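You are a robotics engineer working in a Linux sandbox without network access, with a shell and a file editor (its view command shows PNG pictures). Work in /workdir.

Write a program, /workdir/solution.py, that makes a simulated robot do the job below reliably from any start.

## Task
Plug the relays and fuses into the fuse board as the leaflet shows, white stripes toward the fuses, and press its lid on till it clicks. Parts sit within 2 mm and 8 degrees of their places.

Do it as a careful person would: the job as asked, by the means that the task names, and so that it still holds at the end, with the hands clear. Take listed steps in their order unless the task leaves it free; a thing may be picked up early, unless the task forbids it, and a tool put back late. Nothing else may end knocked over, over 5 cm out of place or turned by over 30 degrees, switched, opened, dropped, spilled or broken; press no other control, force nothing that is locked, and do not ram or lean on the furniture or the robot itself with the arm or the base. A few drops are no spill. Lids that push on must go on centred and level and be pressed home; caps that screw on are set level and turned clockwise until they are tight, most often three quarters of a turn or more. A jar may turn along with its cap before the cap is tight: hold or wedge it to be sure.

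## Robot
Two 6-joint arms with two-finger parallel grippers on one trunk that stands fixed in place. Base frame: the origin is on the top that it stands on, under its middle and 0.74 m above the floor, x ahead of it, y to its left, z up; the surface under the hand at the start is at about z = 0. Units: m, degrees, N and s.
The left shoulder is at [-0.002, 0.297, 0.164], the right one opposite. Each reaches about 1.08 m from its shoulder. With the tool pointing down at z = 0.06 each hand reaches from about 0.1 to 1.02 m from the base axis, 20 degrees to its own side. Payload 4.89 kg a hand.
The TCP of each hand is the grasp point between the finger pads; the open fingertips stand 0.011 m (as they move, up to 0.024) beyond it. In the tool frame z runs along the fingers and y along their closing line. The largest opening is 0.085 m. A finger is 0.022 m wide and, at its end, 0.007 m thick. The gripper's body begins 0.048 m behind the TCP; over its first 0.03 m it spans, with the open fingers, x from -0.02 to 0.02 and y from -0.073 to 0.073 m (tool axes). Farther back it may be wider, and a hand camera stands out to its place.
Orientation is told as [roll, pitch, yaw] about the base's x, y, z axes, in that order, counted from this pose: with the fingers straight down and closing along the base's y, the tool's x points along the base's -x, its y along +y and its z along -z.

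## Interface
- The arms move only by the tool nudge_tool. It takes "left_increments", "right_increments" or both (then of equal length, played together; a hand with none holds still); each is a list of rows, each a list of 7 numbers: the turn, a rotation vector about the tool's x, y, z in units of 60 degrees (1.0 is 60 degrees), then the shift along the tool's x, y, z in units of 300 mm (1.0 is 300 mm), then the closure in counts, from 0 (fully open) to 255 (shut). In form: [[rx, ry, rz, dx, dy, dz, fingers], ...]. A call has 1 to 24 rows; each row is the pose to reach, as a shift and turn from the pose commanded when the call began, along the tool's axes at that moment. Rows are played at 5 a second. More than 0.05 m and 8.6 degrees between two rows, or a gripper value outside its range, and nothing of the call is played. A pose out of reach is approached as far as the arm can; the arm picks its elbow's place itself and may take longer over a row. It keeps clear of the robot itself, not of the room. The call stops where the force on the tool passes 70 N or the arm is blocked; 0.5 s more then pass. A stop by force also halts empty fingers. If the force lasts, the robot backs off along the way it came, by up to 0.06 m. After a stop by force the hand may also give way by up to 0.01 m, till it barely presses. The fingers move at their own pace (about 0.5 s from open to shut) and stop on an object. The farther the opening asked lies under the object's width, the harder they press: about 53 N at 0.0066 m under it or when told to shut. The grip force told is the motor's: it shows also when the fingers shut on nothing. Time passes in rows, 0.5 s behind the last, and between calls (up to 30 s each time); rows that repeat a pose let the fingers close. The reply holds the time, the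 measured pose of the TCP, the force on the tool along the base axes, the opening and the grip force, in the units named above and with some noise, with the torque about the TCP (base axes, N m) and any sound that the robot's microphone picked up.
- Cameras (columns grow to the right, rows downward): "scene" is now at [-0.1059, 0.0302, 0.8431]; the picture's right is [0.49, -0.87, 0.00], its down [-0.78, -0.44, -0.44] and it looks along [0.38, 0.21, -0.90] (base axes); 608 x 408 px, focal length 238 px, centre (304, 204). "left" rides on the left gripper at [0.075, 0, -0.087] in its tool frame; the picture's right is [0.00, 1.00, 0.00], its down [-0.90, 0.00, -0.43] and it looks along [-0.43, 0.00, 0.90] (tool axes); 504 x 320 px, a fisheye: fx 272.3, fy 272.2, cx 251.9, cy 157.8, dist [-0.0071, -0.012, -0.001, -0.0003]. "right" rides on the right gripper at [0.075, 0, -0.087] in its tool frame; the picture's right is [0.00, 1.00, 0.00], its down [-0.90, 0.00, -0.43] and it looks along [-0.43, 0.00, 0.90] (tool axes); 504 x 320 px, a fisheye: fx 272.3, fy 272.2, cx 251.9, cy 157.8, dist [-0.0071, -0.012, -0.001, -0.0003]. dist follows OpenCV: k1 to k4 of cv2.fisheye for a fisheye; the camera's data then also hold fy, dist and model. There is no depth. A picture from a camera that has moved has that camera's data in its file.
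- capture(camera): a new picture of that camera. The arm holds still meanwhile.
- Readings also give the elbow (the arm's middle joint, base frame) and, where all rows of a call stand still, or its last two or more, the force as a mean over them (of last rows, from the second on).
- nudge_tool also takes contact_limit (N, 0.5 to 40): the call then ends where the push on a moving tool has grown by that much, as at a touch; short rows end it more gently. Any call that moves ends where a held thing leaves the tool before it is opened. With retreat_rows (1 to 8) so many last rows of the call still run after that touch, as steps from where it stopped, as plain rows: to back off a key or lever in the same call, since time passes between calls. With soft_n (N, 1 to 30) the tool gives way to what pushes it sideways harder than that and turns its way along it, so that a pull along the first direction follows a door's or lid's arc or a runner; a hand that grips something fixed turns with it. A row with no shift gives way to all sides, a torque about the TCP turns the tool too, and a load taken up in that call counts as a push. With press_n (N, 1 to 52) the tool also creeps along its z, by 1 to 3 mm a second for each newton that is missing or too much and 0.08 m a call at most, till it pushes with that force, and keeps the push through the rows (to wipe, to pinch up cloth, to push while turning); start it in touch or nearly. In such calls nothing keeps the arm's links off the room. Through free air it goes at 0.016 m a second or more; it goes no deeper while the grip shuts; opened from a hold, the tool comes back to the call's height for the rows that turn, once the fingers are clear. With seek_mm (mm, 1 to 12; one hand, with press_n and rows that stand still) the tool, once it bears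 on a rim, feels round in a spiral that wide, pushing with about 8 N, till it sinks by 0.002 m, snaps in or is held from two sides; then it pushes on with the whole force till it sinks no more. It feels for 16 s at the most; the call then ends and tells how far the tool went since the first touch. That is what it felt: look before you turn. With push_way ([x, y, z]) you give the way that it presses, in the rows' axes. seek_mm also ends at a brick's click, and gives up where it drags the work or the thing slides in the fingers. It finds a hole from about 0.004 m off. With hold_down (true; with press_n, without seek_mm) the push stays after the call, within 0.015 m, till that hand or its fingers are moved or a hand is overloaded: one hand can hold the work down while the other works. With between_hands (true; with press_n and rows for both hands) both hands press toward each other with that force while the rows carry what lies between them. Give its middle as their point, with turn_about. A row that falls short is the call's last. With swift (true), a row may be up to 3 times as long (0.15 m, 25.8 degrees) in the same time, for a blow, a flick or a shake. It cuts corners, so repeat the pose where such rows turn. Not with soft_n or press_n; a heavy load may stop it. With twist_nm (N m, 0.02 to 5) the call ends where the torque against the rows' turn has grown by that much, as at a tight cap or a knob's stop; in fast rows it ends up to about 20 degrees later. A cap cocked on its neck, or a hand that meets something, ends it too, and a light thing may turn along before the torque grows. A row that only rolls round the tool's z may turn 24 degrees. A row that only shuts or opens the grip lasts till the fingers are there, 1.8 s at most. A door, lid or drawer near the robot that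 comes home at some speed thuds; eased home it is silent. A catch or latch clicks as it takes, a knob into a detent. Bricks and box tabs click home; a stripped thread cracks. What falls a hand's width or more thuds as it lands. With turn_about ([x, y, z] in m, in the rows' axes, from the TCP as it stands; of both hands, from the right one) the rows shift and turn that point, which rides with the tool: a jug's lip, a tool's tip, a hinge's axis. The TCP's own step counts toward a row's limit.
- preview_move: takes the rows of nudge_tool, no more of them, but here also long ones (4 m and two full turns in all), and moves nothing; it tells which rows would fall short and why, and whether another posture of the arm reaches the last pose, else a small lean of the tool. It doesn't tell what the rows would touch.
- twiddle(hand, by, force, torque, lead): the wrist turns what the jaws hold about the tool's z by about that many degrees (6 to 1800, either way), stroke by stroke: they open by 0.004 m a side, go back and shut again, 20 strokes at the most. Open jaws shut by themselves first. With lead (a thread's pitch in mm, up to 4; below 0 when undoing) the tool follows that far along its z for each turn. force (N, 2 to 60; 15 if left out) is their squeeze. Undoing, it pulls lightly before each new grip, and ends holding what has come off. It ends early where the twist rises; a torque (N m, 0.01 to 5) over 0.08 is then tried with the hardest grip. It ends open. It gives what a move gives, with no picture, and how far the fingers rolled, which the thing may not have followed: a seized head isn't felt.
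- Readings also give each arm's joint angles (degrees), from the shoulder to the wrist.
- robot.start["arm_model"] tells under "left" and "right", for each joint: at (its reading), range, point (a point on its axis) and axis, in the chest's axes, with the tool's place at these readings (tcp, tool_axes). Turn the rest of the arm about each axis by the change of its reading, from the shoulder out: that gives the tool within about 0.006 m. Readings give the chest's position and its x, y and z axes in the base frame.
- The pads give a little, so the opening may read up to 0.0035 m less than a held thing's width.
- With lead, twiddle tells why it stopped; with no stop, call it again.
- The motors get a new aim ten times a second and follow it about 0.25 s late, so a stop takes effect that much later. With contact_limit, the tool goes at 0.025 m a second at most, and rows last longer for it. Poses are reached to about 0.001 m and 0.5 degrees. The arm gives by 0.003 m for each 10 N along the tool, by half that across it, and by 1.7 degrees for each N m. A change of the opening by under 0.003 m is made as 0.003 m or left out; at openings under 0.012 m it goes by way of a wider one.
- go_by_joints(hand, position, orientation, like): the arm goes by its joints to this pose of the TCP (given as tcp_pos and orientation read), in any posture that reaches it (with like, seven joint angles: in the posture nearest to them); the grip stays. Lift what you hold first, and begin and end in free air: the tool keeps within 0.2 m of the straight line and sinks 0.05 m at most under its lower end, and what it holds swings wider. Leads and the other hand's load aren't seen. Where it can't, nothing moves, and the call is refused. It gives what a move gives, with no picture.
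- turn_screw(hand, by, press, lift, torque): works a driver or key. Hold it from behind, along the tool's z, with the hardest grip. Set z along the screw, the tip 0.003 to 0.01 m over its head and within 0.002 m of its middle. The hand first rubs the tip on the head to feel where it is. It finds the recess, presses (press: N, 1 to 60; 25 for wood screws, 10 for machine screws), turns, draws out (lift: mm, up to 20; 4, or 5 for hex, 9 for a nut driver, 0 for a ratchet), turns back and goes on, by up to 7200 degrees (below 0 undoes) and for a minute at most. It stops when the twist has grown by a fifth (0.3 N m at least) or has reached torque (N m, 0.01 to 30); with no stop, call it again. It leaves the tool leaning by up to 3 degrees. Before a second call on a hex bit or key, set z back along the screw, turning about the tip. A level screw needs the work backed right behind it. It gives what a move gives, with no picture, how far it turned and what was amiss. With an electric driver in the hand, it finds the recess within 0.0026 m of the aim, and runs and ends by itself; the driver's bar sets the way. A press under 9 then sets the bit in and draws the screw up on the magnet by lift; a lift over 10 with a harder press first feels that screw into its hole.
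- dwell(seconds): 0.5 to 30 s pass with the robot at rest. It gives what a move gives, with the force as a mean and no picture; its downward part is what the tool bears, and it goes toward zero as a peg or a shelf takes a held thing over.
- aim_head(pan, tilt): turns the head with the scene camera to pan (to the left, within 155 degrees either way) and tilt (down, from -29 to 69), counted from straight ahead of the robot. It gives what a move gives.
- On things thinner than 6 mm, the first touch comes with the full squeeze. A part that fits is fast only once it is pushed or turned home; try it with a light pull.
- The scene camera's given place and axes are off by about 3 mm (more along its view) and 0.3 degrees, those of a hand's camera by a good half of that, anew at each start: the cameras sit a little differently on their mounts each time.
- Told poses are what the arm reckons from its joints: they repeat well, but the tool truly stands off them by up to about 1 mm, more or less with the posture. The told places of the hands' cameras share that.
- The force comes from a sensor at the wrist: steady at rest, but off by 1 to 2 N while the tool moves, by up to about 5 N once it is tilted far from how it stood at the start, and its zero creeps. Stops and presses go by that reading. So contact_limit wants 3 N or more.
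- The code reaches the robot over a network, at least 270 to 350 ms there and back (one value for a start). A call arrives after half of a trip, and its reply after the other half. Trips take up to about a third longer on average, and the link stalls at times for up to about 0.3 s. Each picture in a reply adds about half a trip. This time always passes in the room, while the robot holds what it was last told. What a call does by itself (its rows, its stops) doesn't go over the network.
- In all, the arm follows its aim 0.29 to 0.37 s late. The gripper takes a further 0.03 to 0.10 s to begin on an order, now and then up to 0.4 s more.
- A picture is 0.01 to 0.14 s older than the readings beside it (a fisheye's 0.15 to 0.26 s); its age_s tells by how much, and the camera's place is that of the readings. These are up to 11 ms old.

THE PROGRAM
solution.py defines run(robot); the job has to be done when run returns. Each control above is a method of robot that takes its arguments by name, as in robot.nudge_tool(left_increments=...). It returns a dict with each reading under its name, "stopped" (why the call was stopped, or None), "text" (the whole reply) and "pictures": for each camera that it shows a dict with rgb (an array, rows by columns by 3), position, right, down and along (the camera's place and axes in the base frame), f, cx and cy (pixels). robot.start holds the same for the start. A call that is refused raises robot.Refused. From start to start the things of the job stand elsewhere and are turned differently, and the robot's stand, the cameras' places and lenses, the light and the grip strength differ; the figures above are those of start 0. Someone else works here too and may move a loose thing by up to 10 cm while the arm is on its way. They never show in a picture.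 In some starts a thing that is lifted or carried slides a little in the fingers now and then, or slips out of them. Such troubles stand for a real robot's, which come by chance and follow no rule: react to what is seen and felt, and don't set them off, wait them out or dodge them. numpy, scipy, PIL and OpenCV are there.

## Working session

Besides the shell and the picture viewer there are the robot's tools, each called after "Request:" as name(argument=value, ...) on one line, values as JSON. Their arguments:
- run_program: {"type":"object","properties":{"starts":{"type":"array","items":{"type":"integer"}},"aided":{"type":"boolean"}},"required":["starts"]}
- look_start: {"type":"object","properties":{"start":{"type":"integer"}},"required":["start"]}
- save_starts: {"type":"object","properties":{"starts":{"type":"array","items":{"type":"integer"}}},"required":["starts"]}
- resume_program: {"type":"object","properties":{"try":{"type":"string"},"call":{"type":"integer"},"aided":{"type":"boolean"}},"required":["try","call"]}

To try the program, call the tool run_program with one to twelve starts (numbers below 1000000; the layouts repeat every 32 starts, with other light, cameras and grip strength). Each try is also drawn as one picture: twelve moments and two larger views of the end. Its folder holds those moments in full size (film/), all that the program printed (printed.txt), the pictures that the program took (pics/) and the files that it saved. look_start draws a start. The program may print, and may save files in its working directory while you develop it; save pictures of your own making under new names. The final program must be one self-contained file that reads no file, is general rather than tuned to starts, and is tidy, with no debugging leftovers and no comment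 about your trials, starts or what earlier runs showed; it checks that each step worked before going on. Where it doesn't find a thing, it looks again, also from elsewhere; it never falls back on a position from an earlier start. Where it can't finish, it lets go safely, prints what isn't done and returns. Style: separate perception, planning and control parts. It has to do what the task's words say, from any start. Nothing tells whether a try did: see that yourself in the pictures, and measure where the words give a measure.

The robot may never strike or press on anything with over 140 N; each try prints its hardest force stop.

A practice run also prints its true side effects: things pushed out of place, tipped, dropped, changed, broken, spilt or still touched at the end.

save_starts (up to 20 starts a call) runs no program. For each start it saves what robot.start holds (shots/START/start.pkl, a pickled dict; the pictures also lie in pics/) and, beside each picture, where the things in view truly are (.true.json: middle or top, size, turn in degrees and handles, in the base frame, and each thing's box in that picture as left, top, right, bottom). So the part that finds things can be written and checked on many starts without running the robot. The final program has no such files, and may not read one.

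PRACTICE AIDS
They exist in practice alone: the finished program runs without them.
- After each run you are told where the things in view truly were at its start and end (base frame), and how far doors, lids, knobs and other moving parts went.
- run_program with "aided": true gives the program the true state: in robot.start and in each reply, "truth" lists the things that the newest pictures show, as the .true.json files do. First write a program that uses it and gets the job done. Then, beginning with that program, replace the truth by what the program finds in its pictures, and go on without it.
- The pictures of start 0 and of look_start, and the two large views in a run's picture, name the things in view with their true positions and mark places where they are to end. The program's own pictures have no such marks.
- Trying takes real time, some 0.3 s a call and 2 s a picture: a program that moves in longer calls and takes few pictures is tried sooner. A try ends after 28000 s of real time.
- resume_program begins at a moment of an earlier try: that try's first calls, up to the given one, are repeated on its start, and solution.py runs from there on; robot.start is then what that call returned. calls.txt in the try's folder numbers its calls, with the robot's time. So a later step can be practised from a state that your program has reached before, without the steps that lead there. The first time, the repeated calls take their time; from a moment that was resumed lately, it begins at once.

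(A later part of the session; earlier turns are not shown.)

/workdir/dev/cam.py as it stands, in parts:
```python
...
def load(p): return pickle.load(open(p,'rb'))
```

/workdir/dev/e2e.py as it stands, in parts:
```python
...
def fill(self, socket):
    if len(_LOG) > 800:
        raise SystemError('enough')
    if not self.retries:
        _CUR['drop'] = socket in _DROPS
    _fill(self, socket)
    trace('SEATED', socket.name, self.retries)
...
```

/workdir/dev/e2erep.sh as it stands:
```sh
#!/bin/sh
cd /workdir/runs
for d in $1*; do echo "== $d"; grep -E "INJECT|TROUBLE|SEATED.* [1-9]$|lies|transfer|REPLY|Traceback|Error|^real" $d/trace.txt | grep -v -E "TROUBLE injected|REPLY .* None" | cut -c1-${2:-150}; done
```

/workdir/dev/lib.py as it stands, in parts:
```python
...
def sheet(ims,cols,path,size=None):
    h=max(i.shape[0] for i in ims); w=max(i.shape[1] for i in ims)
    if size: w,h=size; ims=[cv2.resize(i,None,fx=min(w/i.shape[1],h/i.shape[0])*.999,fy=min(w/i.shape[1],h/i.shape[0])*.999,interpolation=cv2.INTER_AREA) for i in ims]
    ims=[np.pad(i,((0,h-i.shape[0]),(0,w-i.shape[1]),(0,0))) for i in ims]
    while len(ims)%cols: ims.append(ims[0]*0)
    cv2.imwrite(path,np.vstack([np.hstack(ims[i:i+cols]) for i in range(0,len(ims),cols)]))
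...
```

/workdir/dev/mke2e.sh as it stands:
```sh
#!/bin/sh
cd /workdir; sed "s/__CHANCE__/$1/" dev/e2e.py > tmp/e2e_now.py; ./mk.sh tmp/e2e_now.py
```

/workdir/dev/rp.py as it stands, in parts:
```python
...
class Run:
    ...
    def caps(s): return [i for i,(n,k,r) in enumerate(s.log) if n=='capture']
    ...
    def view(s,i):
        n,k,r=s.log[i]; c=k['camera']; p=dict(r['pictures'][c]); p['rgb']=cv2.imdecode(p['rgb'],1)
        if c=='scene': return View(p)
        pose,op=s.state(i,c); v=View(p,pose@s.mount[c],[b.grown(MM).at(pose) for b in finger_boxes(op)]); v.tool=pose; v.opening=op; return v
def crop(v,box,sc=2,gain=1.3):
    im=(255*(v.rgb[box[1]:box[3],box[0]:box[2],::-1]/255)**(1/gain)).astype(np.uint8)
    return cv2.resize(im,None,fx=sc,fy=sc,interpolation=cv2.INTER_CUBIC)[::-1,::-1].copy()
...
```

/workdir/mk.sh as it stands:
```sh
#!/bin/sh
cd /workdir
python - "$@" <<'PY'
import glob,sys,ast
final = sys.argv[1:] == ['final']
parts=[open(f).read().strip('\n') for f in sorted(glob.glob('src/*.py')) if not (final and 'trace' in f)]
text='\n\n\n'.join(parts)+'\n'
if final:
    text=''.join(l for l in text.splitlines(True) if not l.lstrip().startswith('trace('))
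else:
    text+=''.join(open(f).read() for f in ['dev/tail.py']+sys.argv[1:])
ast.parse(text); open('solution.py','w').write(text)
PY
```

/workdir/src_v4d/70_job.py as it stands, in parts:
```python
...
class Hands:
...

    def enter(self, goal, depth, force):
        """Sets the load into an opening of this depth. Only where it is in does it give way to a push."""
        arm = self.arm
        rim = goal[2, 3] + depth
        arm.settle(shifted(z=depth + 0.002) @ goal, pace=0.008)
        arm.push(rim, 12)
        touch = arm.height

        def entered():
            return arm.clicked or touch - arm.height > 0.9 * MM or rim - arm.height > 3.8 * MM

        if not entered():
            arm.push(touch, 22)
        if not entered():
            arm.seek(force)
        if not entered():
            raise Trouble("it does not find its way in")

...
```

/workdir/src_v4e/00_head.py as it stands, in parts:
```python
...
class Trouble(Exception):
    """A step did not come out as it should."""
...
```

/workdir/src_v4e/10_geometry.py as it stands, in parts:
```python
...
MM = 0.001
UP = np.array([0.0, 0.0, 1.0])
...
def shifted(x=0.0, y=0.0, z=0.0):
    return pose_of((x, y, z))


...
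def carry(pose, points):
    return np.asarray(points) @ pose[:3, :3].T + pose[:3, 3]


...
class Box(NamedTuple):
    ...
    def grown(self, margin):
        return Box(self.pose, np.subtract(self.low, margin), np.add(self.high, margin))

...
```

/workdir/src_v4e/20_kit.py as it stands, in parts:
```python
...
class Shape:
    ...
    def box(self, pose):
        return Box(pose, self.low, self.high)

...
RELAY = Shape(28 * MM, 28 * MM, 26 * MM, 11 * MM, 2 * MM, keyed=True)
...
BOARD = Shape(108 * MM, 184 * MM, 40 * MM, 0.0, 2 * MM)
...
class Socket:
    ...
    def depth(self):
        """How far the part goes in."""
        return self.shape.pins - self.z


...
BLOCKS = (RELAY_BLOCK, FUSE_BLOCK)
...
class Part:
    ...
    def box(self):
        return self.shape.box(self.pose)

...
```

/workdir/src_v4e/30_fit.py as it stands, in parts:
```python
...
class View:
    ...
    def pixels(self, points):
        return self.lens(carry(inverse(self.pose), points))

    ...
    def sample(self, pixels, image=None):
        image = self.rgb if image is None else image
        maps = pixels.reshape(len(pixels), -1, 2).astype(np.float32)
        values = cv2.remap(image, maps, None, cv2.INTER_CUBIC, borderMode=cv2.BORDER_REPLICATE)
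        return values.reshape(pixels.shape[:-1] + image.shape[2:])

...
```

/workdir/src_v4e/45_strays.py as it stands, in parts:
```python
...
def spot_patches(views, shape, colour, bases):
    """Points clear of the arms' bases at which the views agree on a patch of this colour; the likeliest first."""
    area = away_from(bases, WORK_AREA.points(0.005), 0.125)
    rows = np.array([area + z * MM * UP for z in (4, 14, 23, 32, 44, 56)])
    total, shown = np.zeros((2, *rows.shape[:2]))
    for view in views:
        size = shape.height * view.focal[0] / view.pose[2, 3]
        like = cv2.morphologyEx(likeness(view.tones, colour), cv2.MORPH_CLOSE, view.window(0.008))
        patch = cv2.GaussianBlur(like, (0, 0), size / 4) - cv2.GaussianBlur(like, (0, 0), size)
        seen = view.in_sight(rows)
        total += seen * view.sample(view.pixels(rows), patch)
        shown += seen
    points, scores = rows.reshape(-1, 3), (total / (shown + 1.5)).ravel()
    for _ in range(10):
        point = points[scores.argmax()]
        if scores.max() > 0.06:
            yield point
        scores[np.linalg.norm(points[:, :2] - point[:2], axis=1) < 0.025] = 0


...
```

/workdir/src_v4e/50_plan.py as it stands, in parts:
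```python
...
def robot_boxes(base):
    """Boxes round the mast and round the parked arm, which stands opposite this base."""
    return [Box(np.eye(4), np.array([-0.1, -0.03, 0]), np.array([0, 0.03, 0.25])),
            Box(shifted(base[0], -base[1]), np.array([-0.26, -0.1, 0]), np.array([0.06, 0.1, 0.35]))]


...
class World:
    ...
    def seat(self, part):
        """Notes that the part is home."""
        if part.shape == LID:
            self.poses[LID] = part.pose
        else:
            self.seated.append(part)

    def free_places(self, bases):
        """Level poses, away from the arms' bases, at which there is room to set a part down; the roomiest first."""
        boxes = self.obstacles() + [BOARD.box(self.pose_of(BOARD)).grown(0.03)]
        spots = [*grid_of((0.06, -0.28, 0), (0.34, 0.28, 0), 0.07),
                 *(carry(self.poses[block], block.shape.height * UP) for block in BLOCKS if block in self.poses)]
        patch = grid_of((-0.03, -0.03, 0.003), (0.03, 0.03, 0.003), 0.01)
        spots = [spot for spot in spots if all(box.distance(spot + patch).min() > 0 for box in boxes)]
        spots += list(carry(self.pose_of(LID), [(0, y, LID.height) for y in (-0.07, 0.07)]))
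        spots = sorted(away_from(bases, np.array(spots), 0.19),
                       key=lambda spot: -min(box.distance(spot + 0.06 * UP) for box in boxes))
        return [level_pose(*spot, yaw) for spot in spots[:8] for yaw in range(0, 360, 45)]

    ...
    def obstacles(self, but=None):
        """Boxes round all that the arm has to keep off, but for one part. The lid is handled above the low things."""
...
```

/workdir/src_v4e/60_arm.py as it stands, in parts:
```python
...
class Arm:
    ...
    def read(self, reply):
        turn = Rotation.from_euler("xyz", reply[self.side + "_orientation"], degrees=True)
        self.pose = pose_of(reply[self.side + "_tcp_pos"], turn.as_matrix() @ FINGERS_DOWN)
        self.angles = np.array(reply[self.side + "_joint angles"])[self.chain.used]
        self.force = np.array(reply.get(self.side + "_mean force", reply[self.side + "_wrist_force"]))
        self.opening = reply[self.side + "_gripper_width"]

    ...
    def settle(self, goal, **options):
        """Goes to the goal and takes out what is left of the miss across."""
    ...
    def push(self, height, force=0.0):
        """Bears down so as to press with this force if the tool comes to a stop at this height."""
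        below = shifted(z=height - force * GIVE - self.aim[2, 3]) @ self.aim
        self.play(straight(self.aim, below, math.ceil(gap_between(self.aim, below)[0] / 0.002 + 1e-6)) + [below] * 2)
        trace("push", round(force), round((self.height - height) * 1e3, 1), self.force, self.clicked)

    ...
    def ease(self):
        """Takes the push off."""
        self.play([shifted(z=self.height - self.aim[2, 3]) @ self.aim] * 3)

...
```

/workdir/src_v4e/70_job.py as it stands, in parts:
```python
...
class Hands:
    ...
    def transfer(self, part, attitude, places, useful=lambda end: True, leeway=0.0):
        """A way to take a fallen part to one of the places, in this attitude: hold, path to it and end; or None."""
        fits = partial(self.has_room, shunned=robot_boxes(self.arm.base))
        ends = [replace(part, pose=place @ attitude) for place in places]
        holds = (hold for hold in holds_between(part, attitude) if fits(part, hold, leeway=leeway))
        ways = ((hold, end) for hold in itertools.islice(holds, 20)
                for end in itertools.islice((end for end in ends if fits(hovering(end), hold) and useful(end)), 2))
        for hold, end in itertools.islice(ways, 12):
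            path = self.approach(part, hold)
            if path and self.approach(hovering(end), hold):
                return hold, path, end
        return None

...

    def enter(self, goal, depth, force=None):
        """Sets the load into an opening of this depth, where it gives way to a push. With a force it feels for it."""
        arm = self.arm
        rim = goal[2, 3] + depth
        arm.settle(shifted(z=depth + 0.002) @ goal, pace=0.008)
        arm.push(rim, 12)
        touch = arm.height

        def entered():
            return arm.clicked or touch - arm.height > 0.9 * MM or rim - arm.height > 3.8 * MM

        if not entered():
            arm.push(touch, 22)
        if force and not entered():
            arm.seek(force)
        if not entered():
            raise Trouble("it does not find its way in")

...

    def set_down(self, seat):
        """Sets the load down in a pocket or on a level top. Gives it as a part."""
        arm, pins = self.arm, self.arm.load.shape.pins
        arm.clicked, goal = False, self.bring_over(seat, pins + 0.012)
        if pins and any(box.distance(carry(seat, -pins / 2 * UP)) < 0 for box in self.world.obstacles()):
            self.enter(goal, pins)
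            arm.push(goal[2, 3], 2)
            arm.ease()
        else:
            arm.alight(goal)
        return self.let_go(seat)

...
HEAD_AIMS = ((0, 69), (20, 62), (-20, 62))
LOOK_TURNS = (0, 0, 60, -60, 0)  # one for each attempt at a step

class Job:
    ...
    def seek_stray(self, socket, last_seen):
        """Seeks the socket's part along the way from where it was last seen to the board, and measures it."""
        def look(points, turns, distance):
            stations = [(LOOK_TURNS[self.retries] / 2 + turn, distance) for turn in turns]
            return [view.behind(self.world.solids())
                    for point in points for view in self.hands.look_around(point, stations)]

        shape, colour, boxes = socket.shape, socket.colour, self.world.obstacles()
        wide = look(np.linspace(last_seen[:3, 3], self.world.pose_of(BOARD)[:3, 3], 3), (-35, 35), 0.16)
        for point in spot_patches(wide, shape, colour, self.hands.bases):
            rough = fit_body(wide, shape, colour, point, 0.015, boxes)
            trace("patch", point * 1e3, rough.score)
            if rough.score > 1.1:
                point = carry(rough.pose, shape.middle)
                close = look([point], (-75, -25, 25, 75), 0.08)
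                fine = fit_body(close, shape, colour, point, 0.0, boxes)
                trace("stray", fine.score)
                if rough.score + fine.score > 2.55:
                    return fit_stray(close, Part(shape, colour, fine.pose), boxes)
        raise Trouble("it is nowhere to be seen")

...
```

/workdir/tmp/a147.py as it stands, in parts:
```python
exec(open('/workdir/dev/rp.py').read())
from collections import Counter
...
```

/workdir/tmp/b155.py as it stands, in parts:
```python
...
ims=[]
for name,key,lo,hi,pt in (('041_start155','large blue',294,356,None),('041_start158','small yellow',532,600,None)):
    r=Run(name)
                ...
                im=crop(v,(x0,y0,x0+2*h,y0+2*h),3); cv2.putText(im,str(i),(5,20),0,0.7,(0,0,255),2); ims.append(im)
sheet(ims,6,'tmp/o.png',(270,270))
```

```bash
cd /workdir; for s in 159 161 166; do sh dev/e2erep.sh 042_start$s 135; done
```

```text
== 042_start159
[157] INJECT drop green 0.0292 0.568 5 [ 0.22 -0.14  0.15]
[212] lies [384.69 -60.15   4.45] [ 0. -1. -0.]
[308] transfer [347.64  77.64   4.45] [ 0. -1.  0.] 45.000
[327] lies [340.    70.     4.45] [ 0. -1.  0.]
[333] transfer [ 264.32 -274.34   18.  ] [0. 0. 1.] 45.001
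[352] lies [ 264.32 -274.34   28.8 ] [0. 0. 1.]
[370] SEATED large 30 A fuse 1
[433] INJECT drop blue 0.0191 0.928 4 [ 0.17 -0.1   0.12]
[490] lies [ 173.84 -113.97    5.01] [-0.13 -0.97  0.21]
[492] transfer [ 264.88 -274.06   18.  ] [0. 0. 1.] 45.001
[499] REPLY nudge_tool stopped in row 3 (left hand): the force on the tool passed its limit at 70 N (the readings are from after the st
[499] TROUBLE the fingers did not close on it
[598] TROUBLE it is nowhere to be seen
[649] lies [ 188.08 -112.1     2.55] [-0. -1. -0.]
[653] transfer [  54.   -210.      2.55] [ 0. -1.  0.] 0.0000
[656] TROUBLE it is no longer where it was
[719] lies [ 195.19 -111.25    6.41] [0.07 0.98 0.17]
[723] TROUBLE the arm can't get a grip on it where it fell
real 1949 s
== 042_start161
[57] REPLY nudge_tool stopped in row 10 (right hand): the held thing left the tool; the commanded pose is now the measured one ['stoppe
[57] TROUBLE stopped in row 10 (right hand): the held thing left the tool; the commanded pose is now the measured one
[112] TROUBLE it is nowhere to be seen
[168] TROUBLE it is nowhere to be seen
[215] TROUBLE it is nowhere to be seen
[266] lies [153.93 129.75  16.45] [0.02 0.98 0.18]
[283] transfer [ 234.03 -209.27   29.  ] [0. 0. 1.] 60.000
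[302] lies [ 234.03 -209.27   42.  ] [0. 0. 1.]
[325] REPLY nudge_tool stopped in row 3 (left hand): the force on the tool changed by as much as was asked; the commanded pose now lies
[325] TROUBLE stopped in row 3 (left hand): the force on the tool changed by as much as was asked; the commanded pose now lies on the r
[399] REPLY nudge_tool stopped in row 1 (left hand): the force on the tool changed by as much as was asked; the commanded pose now lies
[399] TROUBLE stopped in row 1 (left hand): the force on the tool changed by as much as was asked; the commanded pose now lies on the r
[434] REPLY nudge_tool stopped in row 1 (left hand): the force on the tool changed by as much as was asked; the commanded pose now lies
[434] TROUBLE stopped in row 1 (left hand): the force on the tool changed by as much as was asked; the commanded pose now lies on the r
[473] INJECT drop orange 0.0292 0.904 6 [ 0.17 -0.05  0.13]
[527] lies [142.95 -77.86  44.49] [-0.  1.  0.]
[529] transfer [ 201.43 -195.68   18.  ] [-0. -0.  1.] 45.000
[547] lies [ 201.43 -195.67   28.8 ] [-0. -0.  1.]
[566] SEATED large 40 A fuse 3
[625] REPLY nudge_tool stopped in row 1 (left hand): the force on the tool changed by as much as was asked; the commanded pose now lies
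[625] TROUBLE stopped in row 1 (left hand): the force on the tool changed by as much as was asked; the commanded pose now lies on the r
[660] REPLY nudge_tool stopped in row 1 (left hand): the force on the tool changed by as much as was asked; the commanded pose now lies
[660] TROUBLE stopped in row 1 (left hand): the force on the tool changed by as much as was asked; the commanded pose now lies on the r
[695] REPLY nudge_tool stopped in row 1 (left hand): the force on the tool changed by as much as was asked; the commanded pose now lies
[695] TROUBLE stopped in row 1 (left hand): the force on the tool changed by as much as was asked; the commanded pose now lies on the r
[727] REPLY nudge_tool stopped in row 1 (left hand): the force on the tool changed by as much as was asked; the commanded pose now lies
[727] TROUBLE stopped in row 1 (left hand): the force on the tool changed by as much as was asked; the commanded pose now lies on the r
[768] REPLY nudge_tool stopped in row 1 (left hand): the force on the tool changed by as much as was asked; the commanded pose now lies
[768] TROUBLE stopped in row 1 (left hand): the force on the tool changed by as much as was asked; the commanded pose now lies on the r
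Traceback (most recent call last):
SystemError: enough
real 2545 s
== 042_start166
[146] INJECT drop orange 0.0292 0.940 4 [ 0.13 -0.1   0.13]
[207] lies [ 63.02 -70.73   4.45] [ 0. -1. -0.]
[211] transfer [253.28 120.44  48.45] [ 0. -1.  0.] 45.000
[227] lies [242.48 120.44  48.45] [ 0. -1.  0.]
[229] transfer [  21.29 -163.97   18.  ] [ 0. -0.  1.] 29.999
[231] TROUBLE it is no longer where it was
[293] lies [241.58 120.    46.2 ] [0.01 1.   0.01]
[302] transfer [255.11 117.24  48.45] [0. 1. 0.] 0.0000
[318] lies [244.31 117.24  48.45] [0. 1. 0.]
[320] transfer [  21.3  -164.02   18.  ] [-0.  0.  1.] 29.999
[338] lies [  21.3  -164.02   28.8 ] [-0.  0.  1.]
[356] SEATED large 40 A fuse 2
[478] INJECT drop yellow 0.0191 0.921 4 [ 0.14 -0.12  0.12]
[535] lies [ 127.22 -218.08    9.55] [-1. -0.  0.]
[565] transfer [240.35 126.32  46.55] [0. 1. 0.] 60.000
[582] lies [240.35 120.32  46.55] [0. 1. 0.]
[584] transfer [  24.  -125.4   18. ] [0. 0. 1.] 29.999
[600] TROUBLE it does not find its way in
[601] TROUBLE the left arm fell short
[602] REPLY nudge_tool stopped in row 3 (left hand): the force on the tool changed by as much as was asked; the commanded pose now lies
[657] TROUBLE it does not click home
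[714] REPLY nudge_tool stopped in row 3 (left hand): the held thing left the tool; the commanded pose is now the measured one ['stopped
[714] TROUBLE the fingers did not close on it
real 1888 s
```

View /workdir/runs/042_start161/film.png

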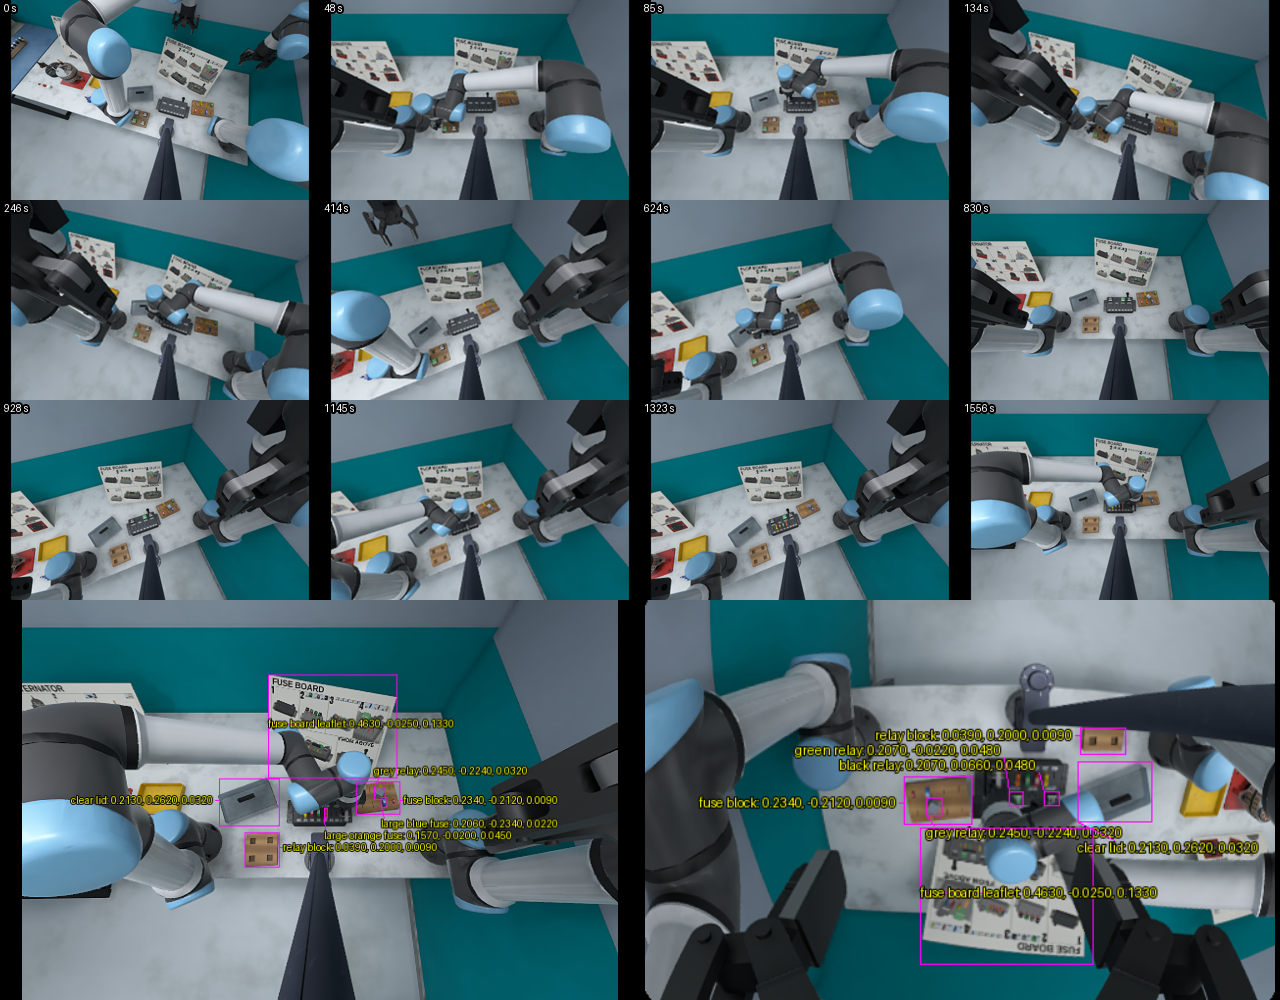

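```bash
cd /workdir; sed -n '/^\[582\]/,/^\[603\]/p' runs/042_start166/trace.txt | grep -v "sweep\|box " | cut -c1-140 | head -24; sed -n '/^\[490\]/,/^\[500\]/p' runs/042_start159/trace.txt | grep -v "sweep\|box " | cut -c1-260 | head -12; for s in 164 167; do sh dev/e2erep.sh 042_start$s 110; done; for s in 160 162 163 165 168; do sh dev/e2erep.sh 042_start$s 90 | grep "TROUBLE\|SEATED\|=="; done
```

```text
[582] lies [240.35 120.32  46.55] [0. 1. 0.]
[584] transfer [  24.  -125.4   18. ] [0. 0. 1.] 29.999
[584] hold yellow 60.000 -90.000
[588] measure yellow [-0.57 -0.    0.23 -0.   -0.34  0.  ] 0.796 0.832
[589] settle [-0.17  0.2   0.1 ]
[590] push 2 -1.400 [ 2.22  0.77 -2.61] False
[597] slide 0.0000 0.840
[598] settle [-0.29  0.19 -0.11]
[599] push 12 1.200 [ 1.36  1.28 12.77] False
[600] push 22 -0.1000 [ 1.99  0.87 20.58] False
[600] TROUBLE it does not find its way in
[601] TROUBLE the left arm fell short
[602] REPLY nudge_tool stopped in row 3 (left hand): the force on the tool changed by as much as was asked; the commanded pose now lies on t
[616] measure yellow [-0.75  0.02  0.93 -0.    0.   -0.29] 0.237 0.174
[623] locate [  50.03 -184.31] -3.742 0.808
[623] scores [0.   0.   0.   0.61 0.   0.   0.   0.  ]
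[623] parts [('yellow', 19, -4)]
[631] measure yellow [-0.   -1.18 -0.    0.   -0.   -0.14] 0.588 0.639
[636] hold yellow 7.999 -93.742
[639] measure yellow [ 1.3  -1.91 -0.   -0.    0.    0.05] 0.408 0.647
[641] settle [-0.61  0.37  0.05]
[646] slide 2.000 0.672
[647] settle [ 0.07  0.73 -0.79]
[648] settle [-0.53 -0.57 -0.79]
[490] stray 1.666
[490] free, level 1.658 1.246
[490] lies [ 173.84 -113.97    5.01] [-0.13 -0.97  0.21]
[492] transfer [ 264.88 -274.06   18.  ] [0. 0. 1.] 45.001
[492] hold blue 33.693 -83.953
[495] measure blue [-0.19 -0.   -0.63  0.   -0.12  0.  ] 0.633 0.846
[496] settle [0.24 0.06 0.  ]
[497] push 2 1.200 [0.55 0.38 3.51] False
[499] REPLY nudge_tool stopped in row 3 (left hand): the force on the tool passed its limit at 70 N (the readings are from after the stop); the commanded pose is now the measured one ['stopped in row 3 (left hand): the force on the tool passed its limit at 70 
[499] TROUBLE the fingers did not close on it
[515] measure blue [ 0.4  -0.56  1.86 -0.    0.   -0.01] 0.272 0.175
[522] locate [ 210.62 -239.64] 29.757 0.917
== 042_start164
[195] INJECT drop yellow 0.0292 0.318 2 [ 0.12 -0.14  0.13]
[250] lies [ 153.   -204.54   10.8 ] [ 0. -0. -1.]
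[319] transfer [ 210.8  -210.      4.45] [ 0. -1.  0.] 45.000
[336] lies [ 200.   -210.      4.45] [ 0. -1.  0.]
[343] transfer [  71.8  -253.43   18.01] [-0.  0.  1.] 45.002
[357] TROUBLE it does not find its way in
[358] TROUBLE the left arm fell short
[359] REPLY nudge_tool stopped in row 4 (left hand): the force on the tool changed by as much as was asked; th
[415] lies [  78.87 -230.     22.45] [-0. -1. -0.]
[424] transfer [ 280.8  -280.      4.45] [ 0. -1.  0.] 0.0000
[440] lies [ 270.   -280.      4.45] [ 0. -1.  0.]
[447] transfer [  71.74 -253.56   18.  ] [0. 0. 1.] 45.001
[462] TROUBLE it does not find its way in
[463] TROUBLE the left arm fell short
[464] REPLY nudge_tool stopped in row 4 (left hand): the force on the tool changed by as much as was asked; th
[529] INJECT drop red 0.0191 0.746 5 [ 0.12 -0.12  0.12]
[586] lies [ 102.73 -128.35   20.55] [ 0. -1. -0.]
[588] transfer [  51.5  -126.56   18.  ] [ 0. -0.  1.] 29.999
[606] lies [  51.5  -126.56   24.  ] [ 0. -0.  1.]
[624] SEATED small 10 A fuse 1
real 1630 s
== 042_start167
[141] INJECT drop orange 0.0292 0.704 4 [ 0.11 -0.09  0.13]
[188] TROUBLE it is nowhere to be seen
[233] TROUBLE it is nowhere to be seen
[280] TROUBLE it is nowhere to be seen
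[339] TROUBLE it is nowhere to be seen
[474] INJECT drop yellow 0.0191 0.560 2 [ 0.12 -0.14  0.12]
[520] TROUBLE it is nowhere to be seen
[578] TROUBLE it is nowhere to be seen
[638] TROUBLE it is nowhere to be seen
[697] TROUBLE it is nowhere to be seen
real 1923 s
== 042_start160
[336] SEATED large 60 A fuse 1
[506] SEATED small 20 A fuse 1
== 042_start162
[35] TROUBLE stopped in row 6 (right hand): the held thing left the tool; the commanded po
[108] SEATED START relay 1
[288] SEATED large 50 A fuse 1
[484] SEATED small 10 A fuse 1
== 042_start163
[263] SEATED large 40 A fuse 1
[398] SEATED small 15 A fuse 1
== 042_start165
[292] SEATED large 20 A fuse 1
[371] SEATED small 15 A fuse 1
== 042_start168
[313] SEATED large 20 A fuse 1
[428] SEATED small 20 A fuse 1
[445] TROUBLE it is no longer where it was
[486] SEATED lid 1
```

```bash
cd /workdir; cat > tmp/b166.py <<'EOF'
exec(open('/workdir/dev/rp.py').read())
ims=[]
for name,key,lo,hi in (('042_start166','small yellow',562,600),('042_start159','small blue',484,497),('042_start161','grey',255,266)):
    r=Run(name)
    for i in r.caps():
        if lo<=i<=hi:
            ts=[t for t in r.log[i][2].get('truth',[]) if key in t['name']]
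            print(name,i,[(t['centre'],t.get('tilt'),t['yaw']) for t in ts])
            if ts:
                v=r.view(i); px=v.pixels(np.array([ts[0]['centre']]))[0].astype(int)
                h=45 if 'small' in key else 70
                x0,y0=max(px[0]-h,0),max(px[1]-h,0)
                im=crop(v,(x0,y0,x0+2*h,y0+2*h),3); cv2.putText(im,str(i),(5,20),0,0.7,(0,0,255),2); ims.append(im)
sheet(ims,6,'tmp/o.png',(240,240))
EOF
python tmp/b166.py
```

```text
042_start166 567 [([0.127, -0.215, 0.01], 90, -172.0)]
042_start166 575 [([0.241, 0.124, 0.064], 90, -107.0)]
042_start166 587 [([0.239, 0.124, 0.045], 90, -90.0)]
042_start166 596 [([0.024, -0.124, 0.039], 1, 86.0)]
042_start159 485 [([0.174, -0.11, 0.007], 90, -86.0)]
042_start159 488 [([0.174, -0.11, 0.007], 90, -86.0)]
042_start159 494 [([0.174, -0.11, 0.007], 90, -86.0)]
042_start161 255 [([0.154, 0.135, 0.015], 79, -90.0)]
042_start161 258 [([0.154, 0.135, 0.015], 79, -90.0)]
042_start161 261 [([0.154, 0.135, 0.015], 79, -90.0)]
042_start161 264 [([0.154, 0.135, 0.015], 79, -90.0)]
```

View /workdir/tmp/o.png

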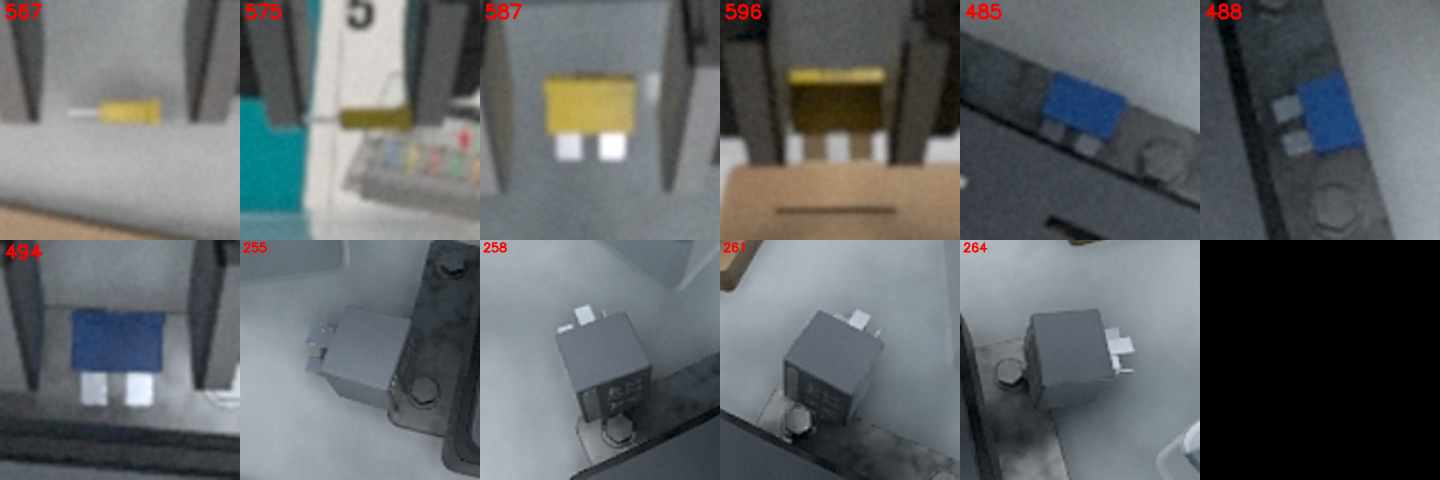

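```bash
cd /workdir; cat > tmp/bolt.py <<'EOF'
exec(open('/workdir/dev/rp.py').read())
ims=[]
for name,i,ys in (('042_start159',485,-1),('042_start159',488,-1),('042_start161',255,1),('042_start161',258,1)):
    r=Run(name); v=r.view(i); top=list(r.board.values())[0]@shifted(z=-.04)
    xs=np.arange(-60,60,0.2); yy=ys*np.arange(90,130,0.2)
    P=np.stack(np.broadcast_arrays(xs[None],yy[:,None],6.0),-1)*MM
    im=v.sample(v.pixels(carry(top,P)))[...,::-1]; im=(255*np.clip(im/255,0,1)**0.6).astype(np.uint8).copy()
    for x in range(-50,60,10): cv2.line(im,(int((x+60)*5),0),(int((x+60)*5),8),(0,0,255),1); cv2.putText(im,str(x),(int((x+60)*5)-10,20),0,0.35,(0,0,255))
    for y in range(100,130,10): cv2.line(im,(0,(y-90)*5),(8,(y-90)*5),(0,0,255),1); cv2.putText(im,str(y),(10,(y-90)*5+4),0,0.35,(0,0,255))
    ims.append(im)
sheet(ims,2,'tmp/o.png')
EOF
python tmp/bolt.py; grep -n "BOARD_FLANGE\|BOARD_FITTINGS" src/*.py
```

```text
src/20_kit.py:42:BOARD_FLANGE = 24 * MM
src/20_kit.py:43:BOARD_FITTINGS = [Box(np.eye(4), *np.array(corners) * MM) for corners in (  # the ledge, the flange and the cable
src/35_scene.py:112:                    marks=[(labels, top_points(BOARD, 0.03))], flange=BOARD_FLANGE, support=0).pose
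src/50_plan.py:261:        low = placed({BOARD: [BOARD.box(here), *BOARD_FITTINGS], **{block: [block.shape.box(here)] for block in BLOCKS},
```

View /workdir/tmp/o.png

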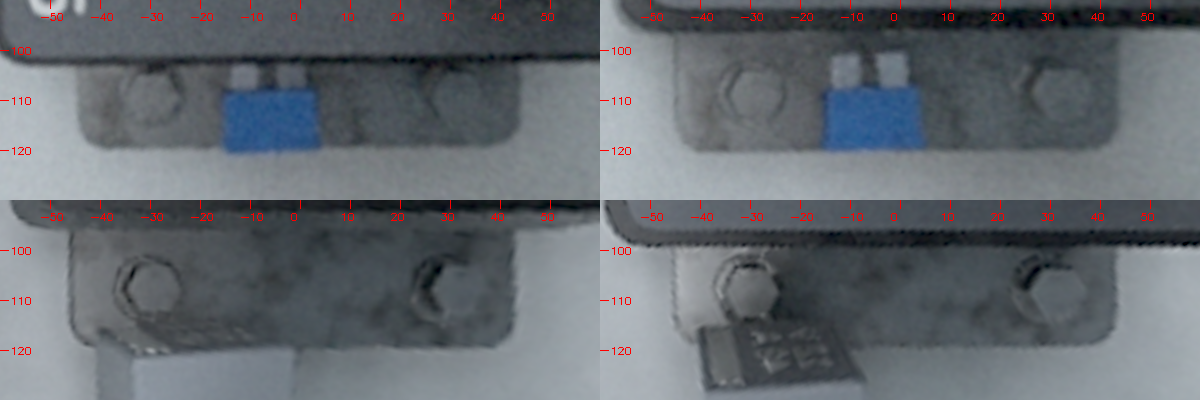

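```bash
cd /workdir; python - <<'EOF'
def edit(p,pairs):
    s=open(p).read()
    for a,b in pairs:
        assert s.count(a)==1,a
        s=s.replace(a,b)
    open(p,'w').write(s)
edit('src/20_kit.py',[('''for corners in (  # the ledge, the flange and the cable
    ((-58, -96, 0), (58, 96, 32)), ((-45, -119, 0), (45, 119, 7)), ((54, -74, 0), (108, -50, 26)))]''',
'''for corners in (  # ledge, cable, flange and bolts
    ((-58, -96, 0), (58, 96, 32)), ((54, -74, 0), (108, -50, 26)), ((-45, -119, 0), (45, 119, 4)),
    ((-36, -114, 0), (-24, 114, 9)), ((24, -114, 0), (36, 114, 9)))]''')])
edit('src/50_plan.py',[('''    def free_places(self, bases):''','''    def unread(self):
        """Boxes round the room for parts in those blocks that haven't been looked into."""
        known = {part.shape for part in self.loose + self.seated}
        return [block.shape.box(self.poses[block]).grown(RELAY.height * UP) for block in BLOCKS
                if block in self.poses and not any(socket.shape in known for socket in block.sockets)]

    def free_places(self, bases):'''),
('boxes = self.obstacles() + [BOARD','boxes = self.obstacles() + self.unread() + [BOARD')])
edit('src/70_job.py',[
('shunned=robot_boxes(self.arm.base))','shunned=robot_boxes(self.arm.base) + self.world.unread())'),
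('''    def enter(self, goal, depth, force=None):
        """Sets the load into an opening of this depth, where it gives way to a push. With a force it feels for it."""
''','''    def enter(self, goal, depth, force):
        """Sets the load into a socket of this depth. Only where it is in does it give way to a push."""
'''),
('if force and not entered():','if not entered():'),
('''            self.enter(goal, pins)
            arm.push(goal[2, 3], 2)
            arm.ease()
''','''            self.pocket(goal, seat[:3, 1])
'''),
('''    def set_down(self, seat):''','''    def pocket(self, goal, across):
        """Lowers the load's pins into a block. Sliding would drag that along, so a miss is lifted and tried aside."""
        arm, pins = self.arm, self.arm.load.shape.pins
        for aside in (0, 1.3, -1.3, 2.6, -2.6):
            arm.settle(shifted(*aside * MM * across + (pins + 0.002) * UP) @ goal, pace=0.008)
            arm.push(goal[2, 3] + pins, 12)
            if goal[2, 3] + pins - arm.height > 3 * MM:
                arm.push(goal[2, 3], 2)
                return arm.ease()
            arm.ease()
        raise Trouble("it does not find its way in")

    def set_down(self, seat):'''),
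('LOOK_TURNS = (0, 0, 60, -60, 0)','LOOK_TURNS = (0, 0, 60, -60, 0, 30, -30)'),
])
EOF
sed -n '/^\[57\]/,/^\[266\]/p' runs/042_start161/trace.txt | grep "patch\|stray\|TROUBLE" | cut -c1-80; sed -n '/^\[140\]/,/^\[340\]/p' runs/042_start167/trace.txt | grep "patch\|stray\|TROUBLE" | cut -c1-80 | head -12
```

```text
[57] TROUBLE stopped in row 10 (right hand): the held thing left the tool; the c
[99] patch [405. 110.  56.] 0.0000
[99] patch [270. 195.  44.] 0.0000
[99] patch [420. 135.  56.] 0.0000
[99] patch [ 70. 170.  56.] 0.0000
[99] patch [250. 180.  44.] 0.0000
[99] patch [255. -35.   4.] 1.083
[99] patch [155. 135.  23.] 1.444
[112] stray 1.070
[112] patch [130. 305.  32.] 0.0000
[112] patch [265. 220.  44.] 0.0000
[112] patch [160. 240.  44.] 0.0000
[112] TROUBLE it is nowhere to be seen
[155] patch [ 70. 170.  56.] 0.0000
[155] patch [275. 195.  44.] 0.0000
[155] patch [410. 125.  44.] 0.0000
[155] patch [390. 105.  56.] 1.355
[168] stray 0.0000
[168] patch [ 80. -10.  32.] 0.0000
[168] patch [135. -75.  44.] 0.0000
[168] patch [245. -40.  32.] 1.031
[168] patch [10. 45. 44.] 0.0000
[168] patch [135. 295.  56.] 0.0000
[168] patch [35. 40. 44.] 0.0000
[168] TROUBLE it is nowhere to be seen
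[215] patch [400. 110.  56.] 0.0000
[215] patch [135. 300.  44.] 0.0000
[215] patch [265. 200.  44.] 0.0000
[215] patch [ 70. 170.  56.] 0.738
[215] patch [140. 275.  56.] 0.0000
[215] patch [260. -80.  14.] 0.926
[215] patch [355. -75.  56.] 0.0000
[215] patch [260. -35.   4.] 0.850
[215] patch [245. 185.  44.] 0.744
[215] patch [260. 225.  44.] 0.0000
[215] TROUBLE it is nowhere to be seen
[253] patch [405. 110.  56.] 0.0000
[253] patch [270. 195.  44.] 0.0000
[253] patch [420. 135.  56.] 0.0000
[253] patch [ 70. 170.  56.] 0.0000
[253] patch [250. 180.  44.] 0.0000
[253] patch [255. -35.   4.] 1.068
[253] patch [155. 135.  23.] 1.386
[266] stray 1.243
```

```bash
cd /workdir; sed -i 's/def pocket(self, goal, across)/def slot_in(self, goal, across)/; s/self.pocket(goal, seat/self.slot_in(goal, seat/; s/if rough.score + fine.score > 2.55:/if rough.score + fine.score > 2.6 - 0.04 * self.retries:/' src/70_job.py; sed -i 's/for _ in range(10):/for _ in range(16):/' src/45_strays.py
awk 'length>120 && !/trace\(/{print FILENAME": "FNR}' src/*.py
(sh dev/two.sh dev/w6.py relay) 2>&1 | grep -c "NO'\]"; cat /tmp/a.txt /tmp/b.txt | grep "NO\|Error" | cut -c1-200; cat /tmp/a.txt /tmp/b.txt | wc -l; cat /tmp/a.txt /tmp/b.txt | grep -o "\[[ 0-9.-]*\] up" | awk -F'[][ ]+' '{if ($3<-100) print}' | sort | uniq -c
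```

```text
1
41_17 157:green relay [0.072, -0.048, 0.019] 180 ['right NO', 'left NO'] [0] 2 s
a11 114:black relay [0.184, 0.18, 0.014] 90 ['right NO', '[349.  61.  14.] up [0. 1. 0.] tilt 60', 'pick 60z', '[  60. -210.   11.] up [0. 0. 1.] tilt 60', 'pick 30x'] [6] 4 s
37
      9 [  60. -210.   11.] up
      1 [ 200. -280.   11.] up
      1 [ 257. -280.   14.] up
      3 [ 261. -271.   14.] up
      1 [ 261. -289.   14.] up
      8 [ 270. -280.   11.] up
      2 [ 270. -293.   14.] up
      1 [ 279. -289.   14.] up
      1 [ 327. -210.   14.] up
      4 [ 331. -271.   14.] up
      2 [ 340. -210.   11.] up
      1 [ 340. -223.   14.] up
      2 [ 340. -267.   14.] up
      4 [ 340. -280.   11.] up
      1 [ 340. -293.   14.] up
```

```bash
cd /workdir; sed -i 's/len(_LOG) > 800/len(_LOG) > 900/' dev/e2e.py; sh dev/mke2e.sh "1, 1"; cp -r src src_v4f
```

```text
(no output)
```

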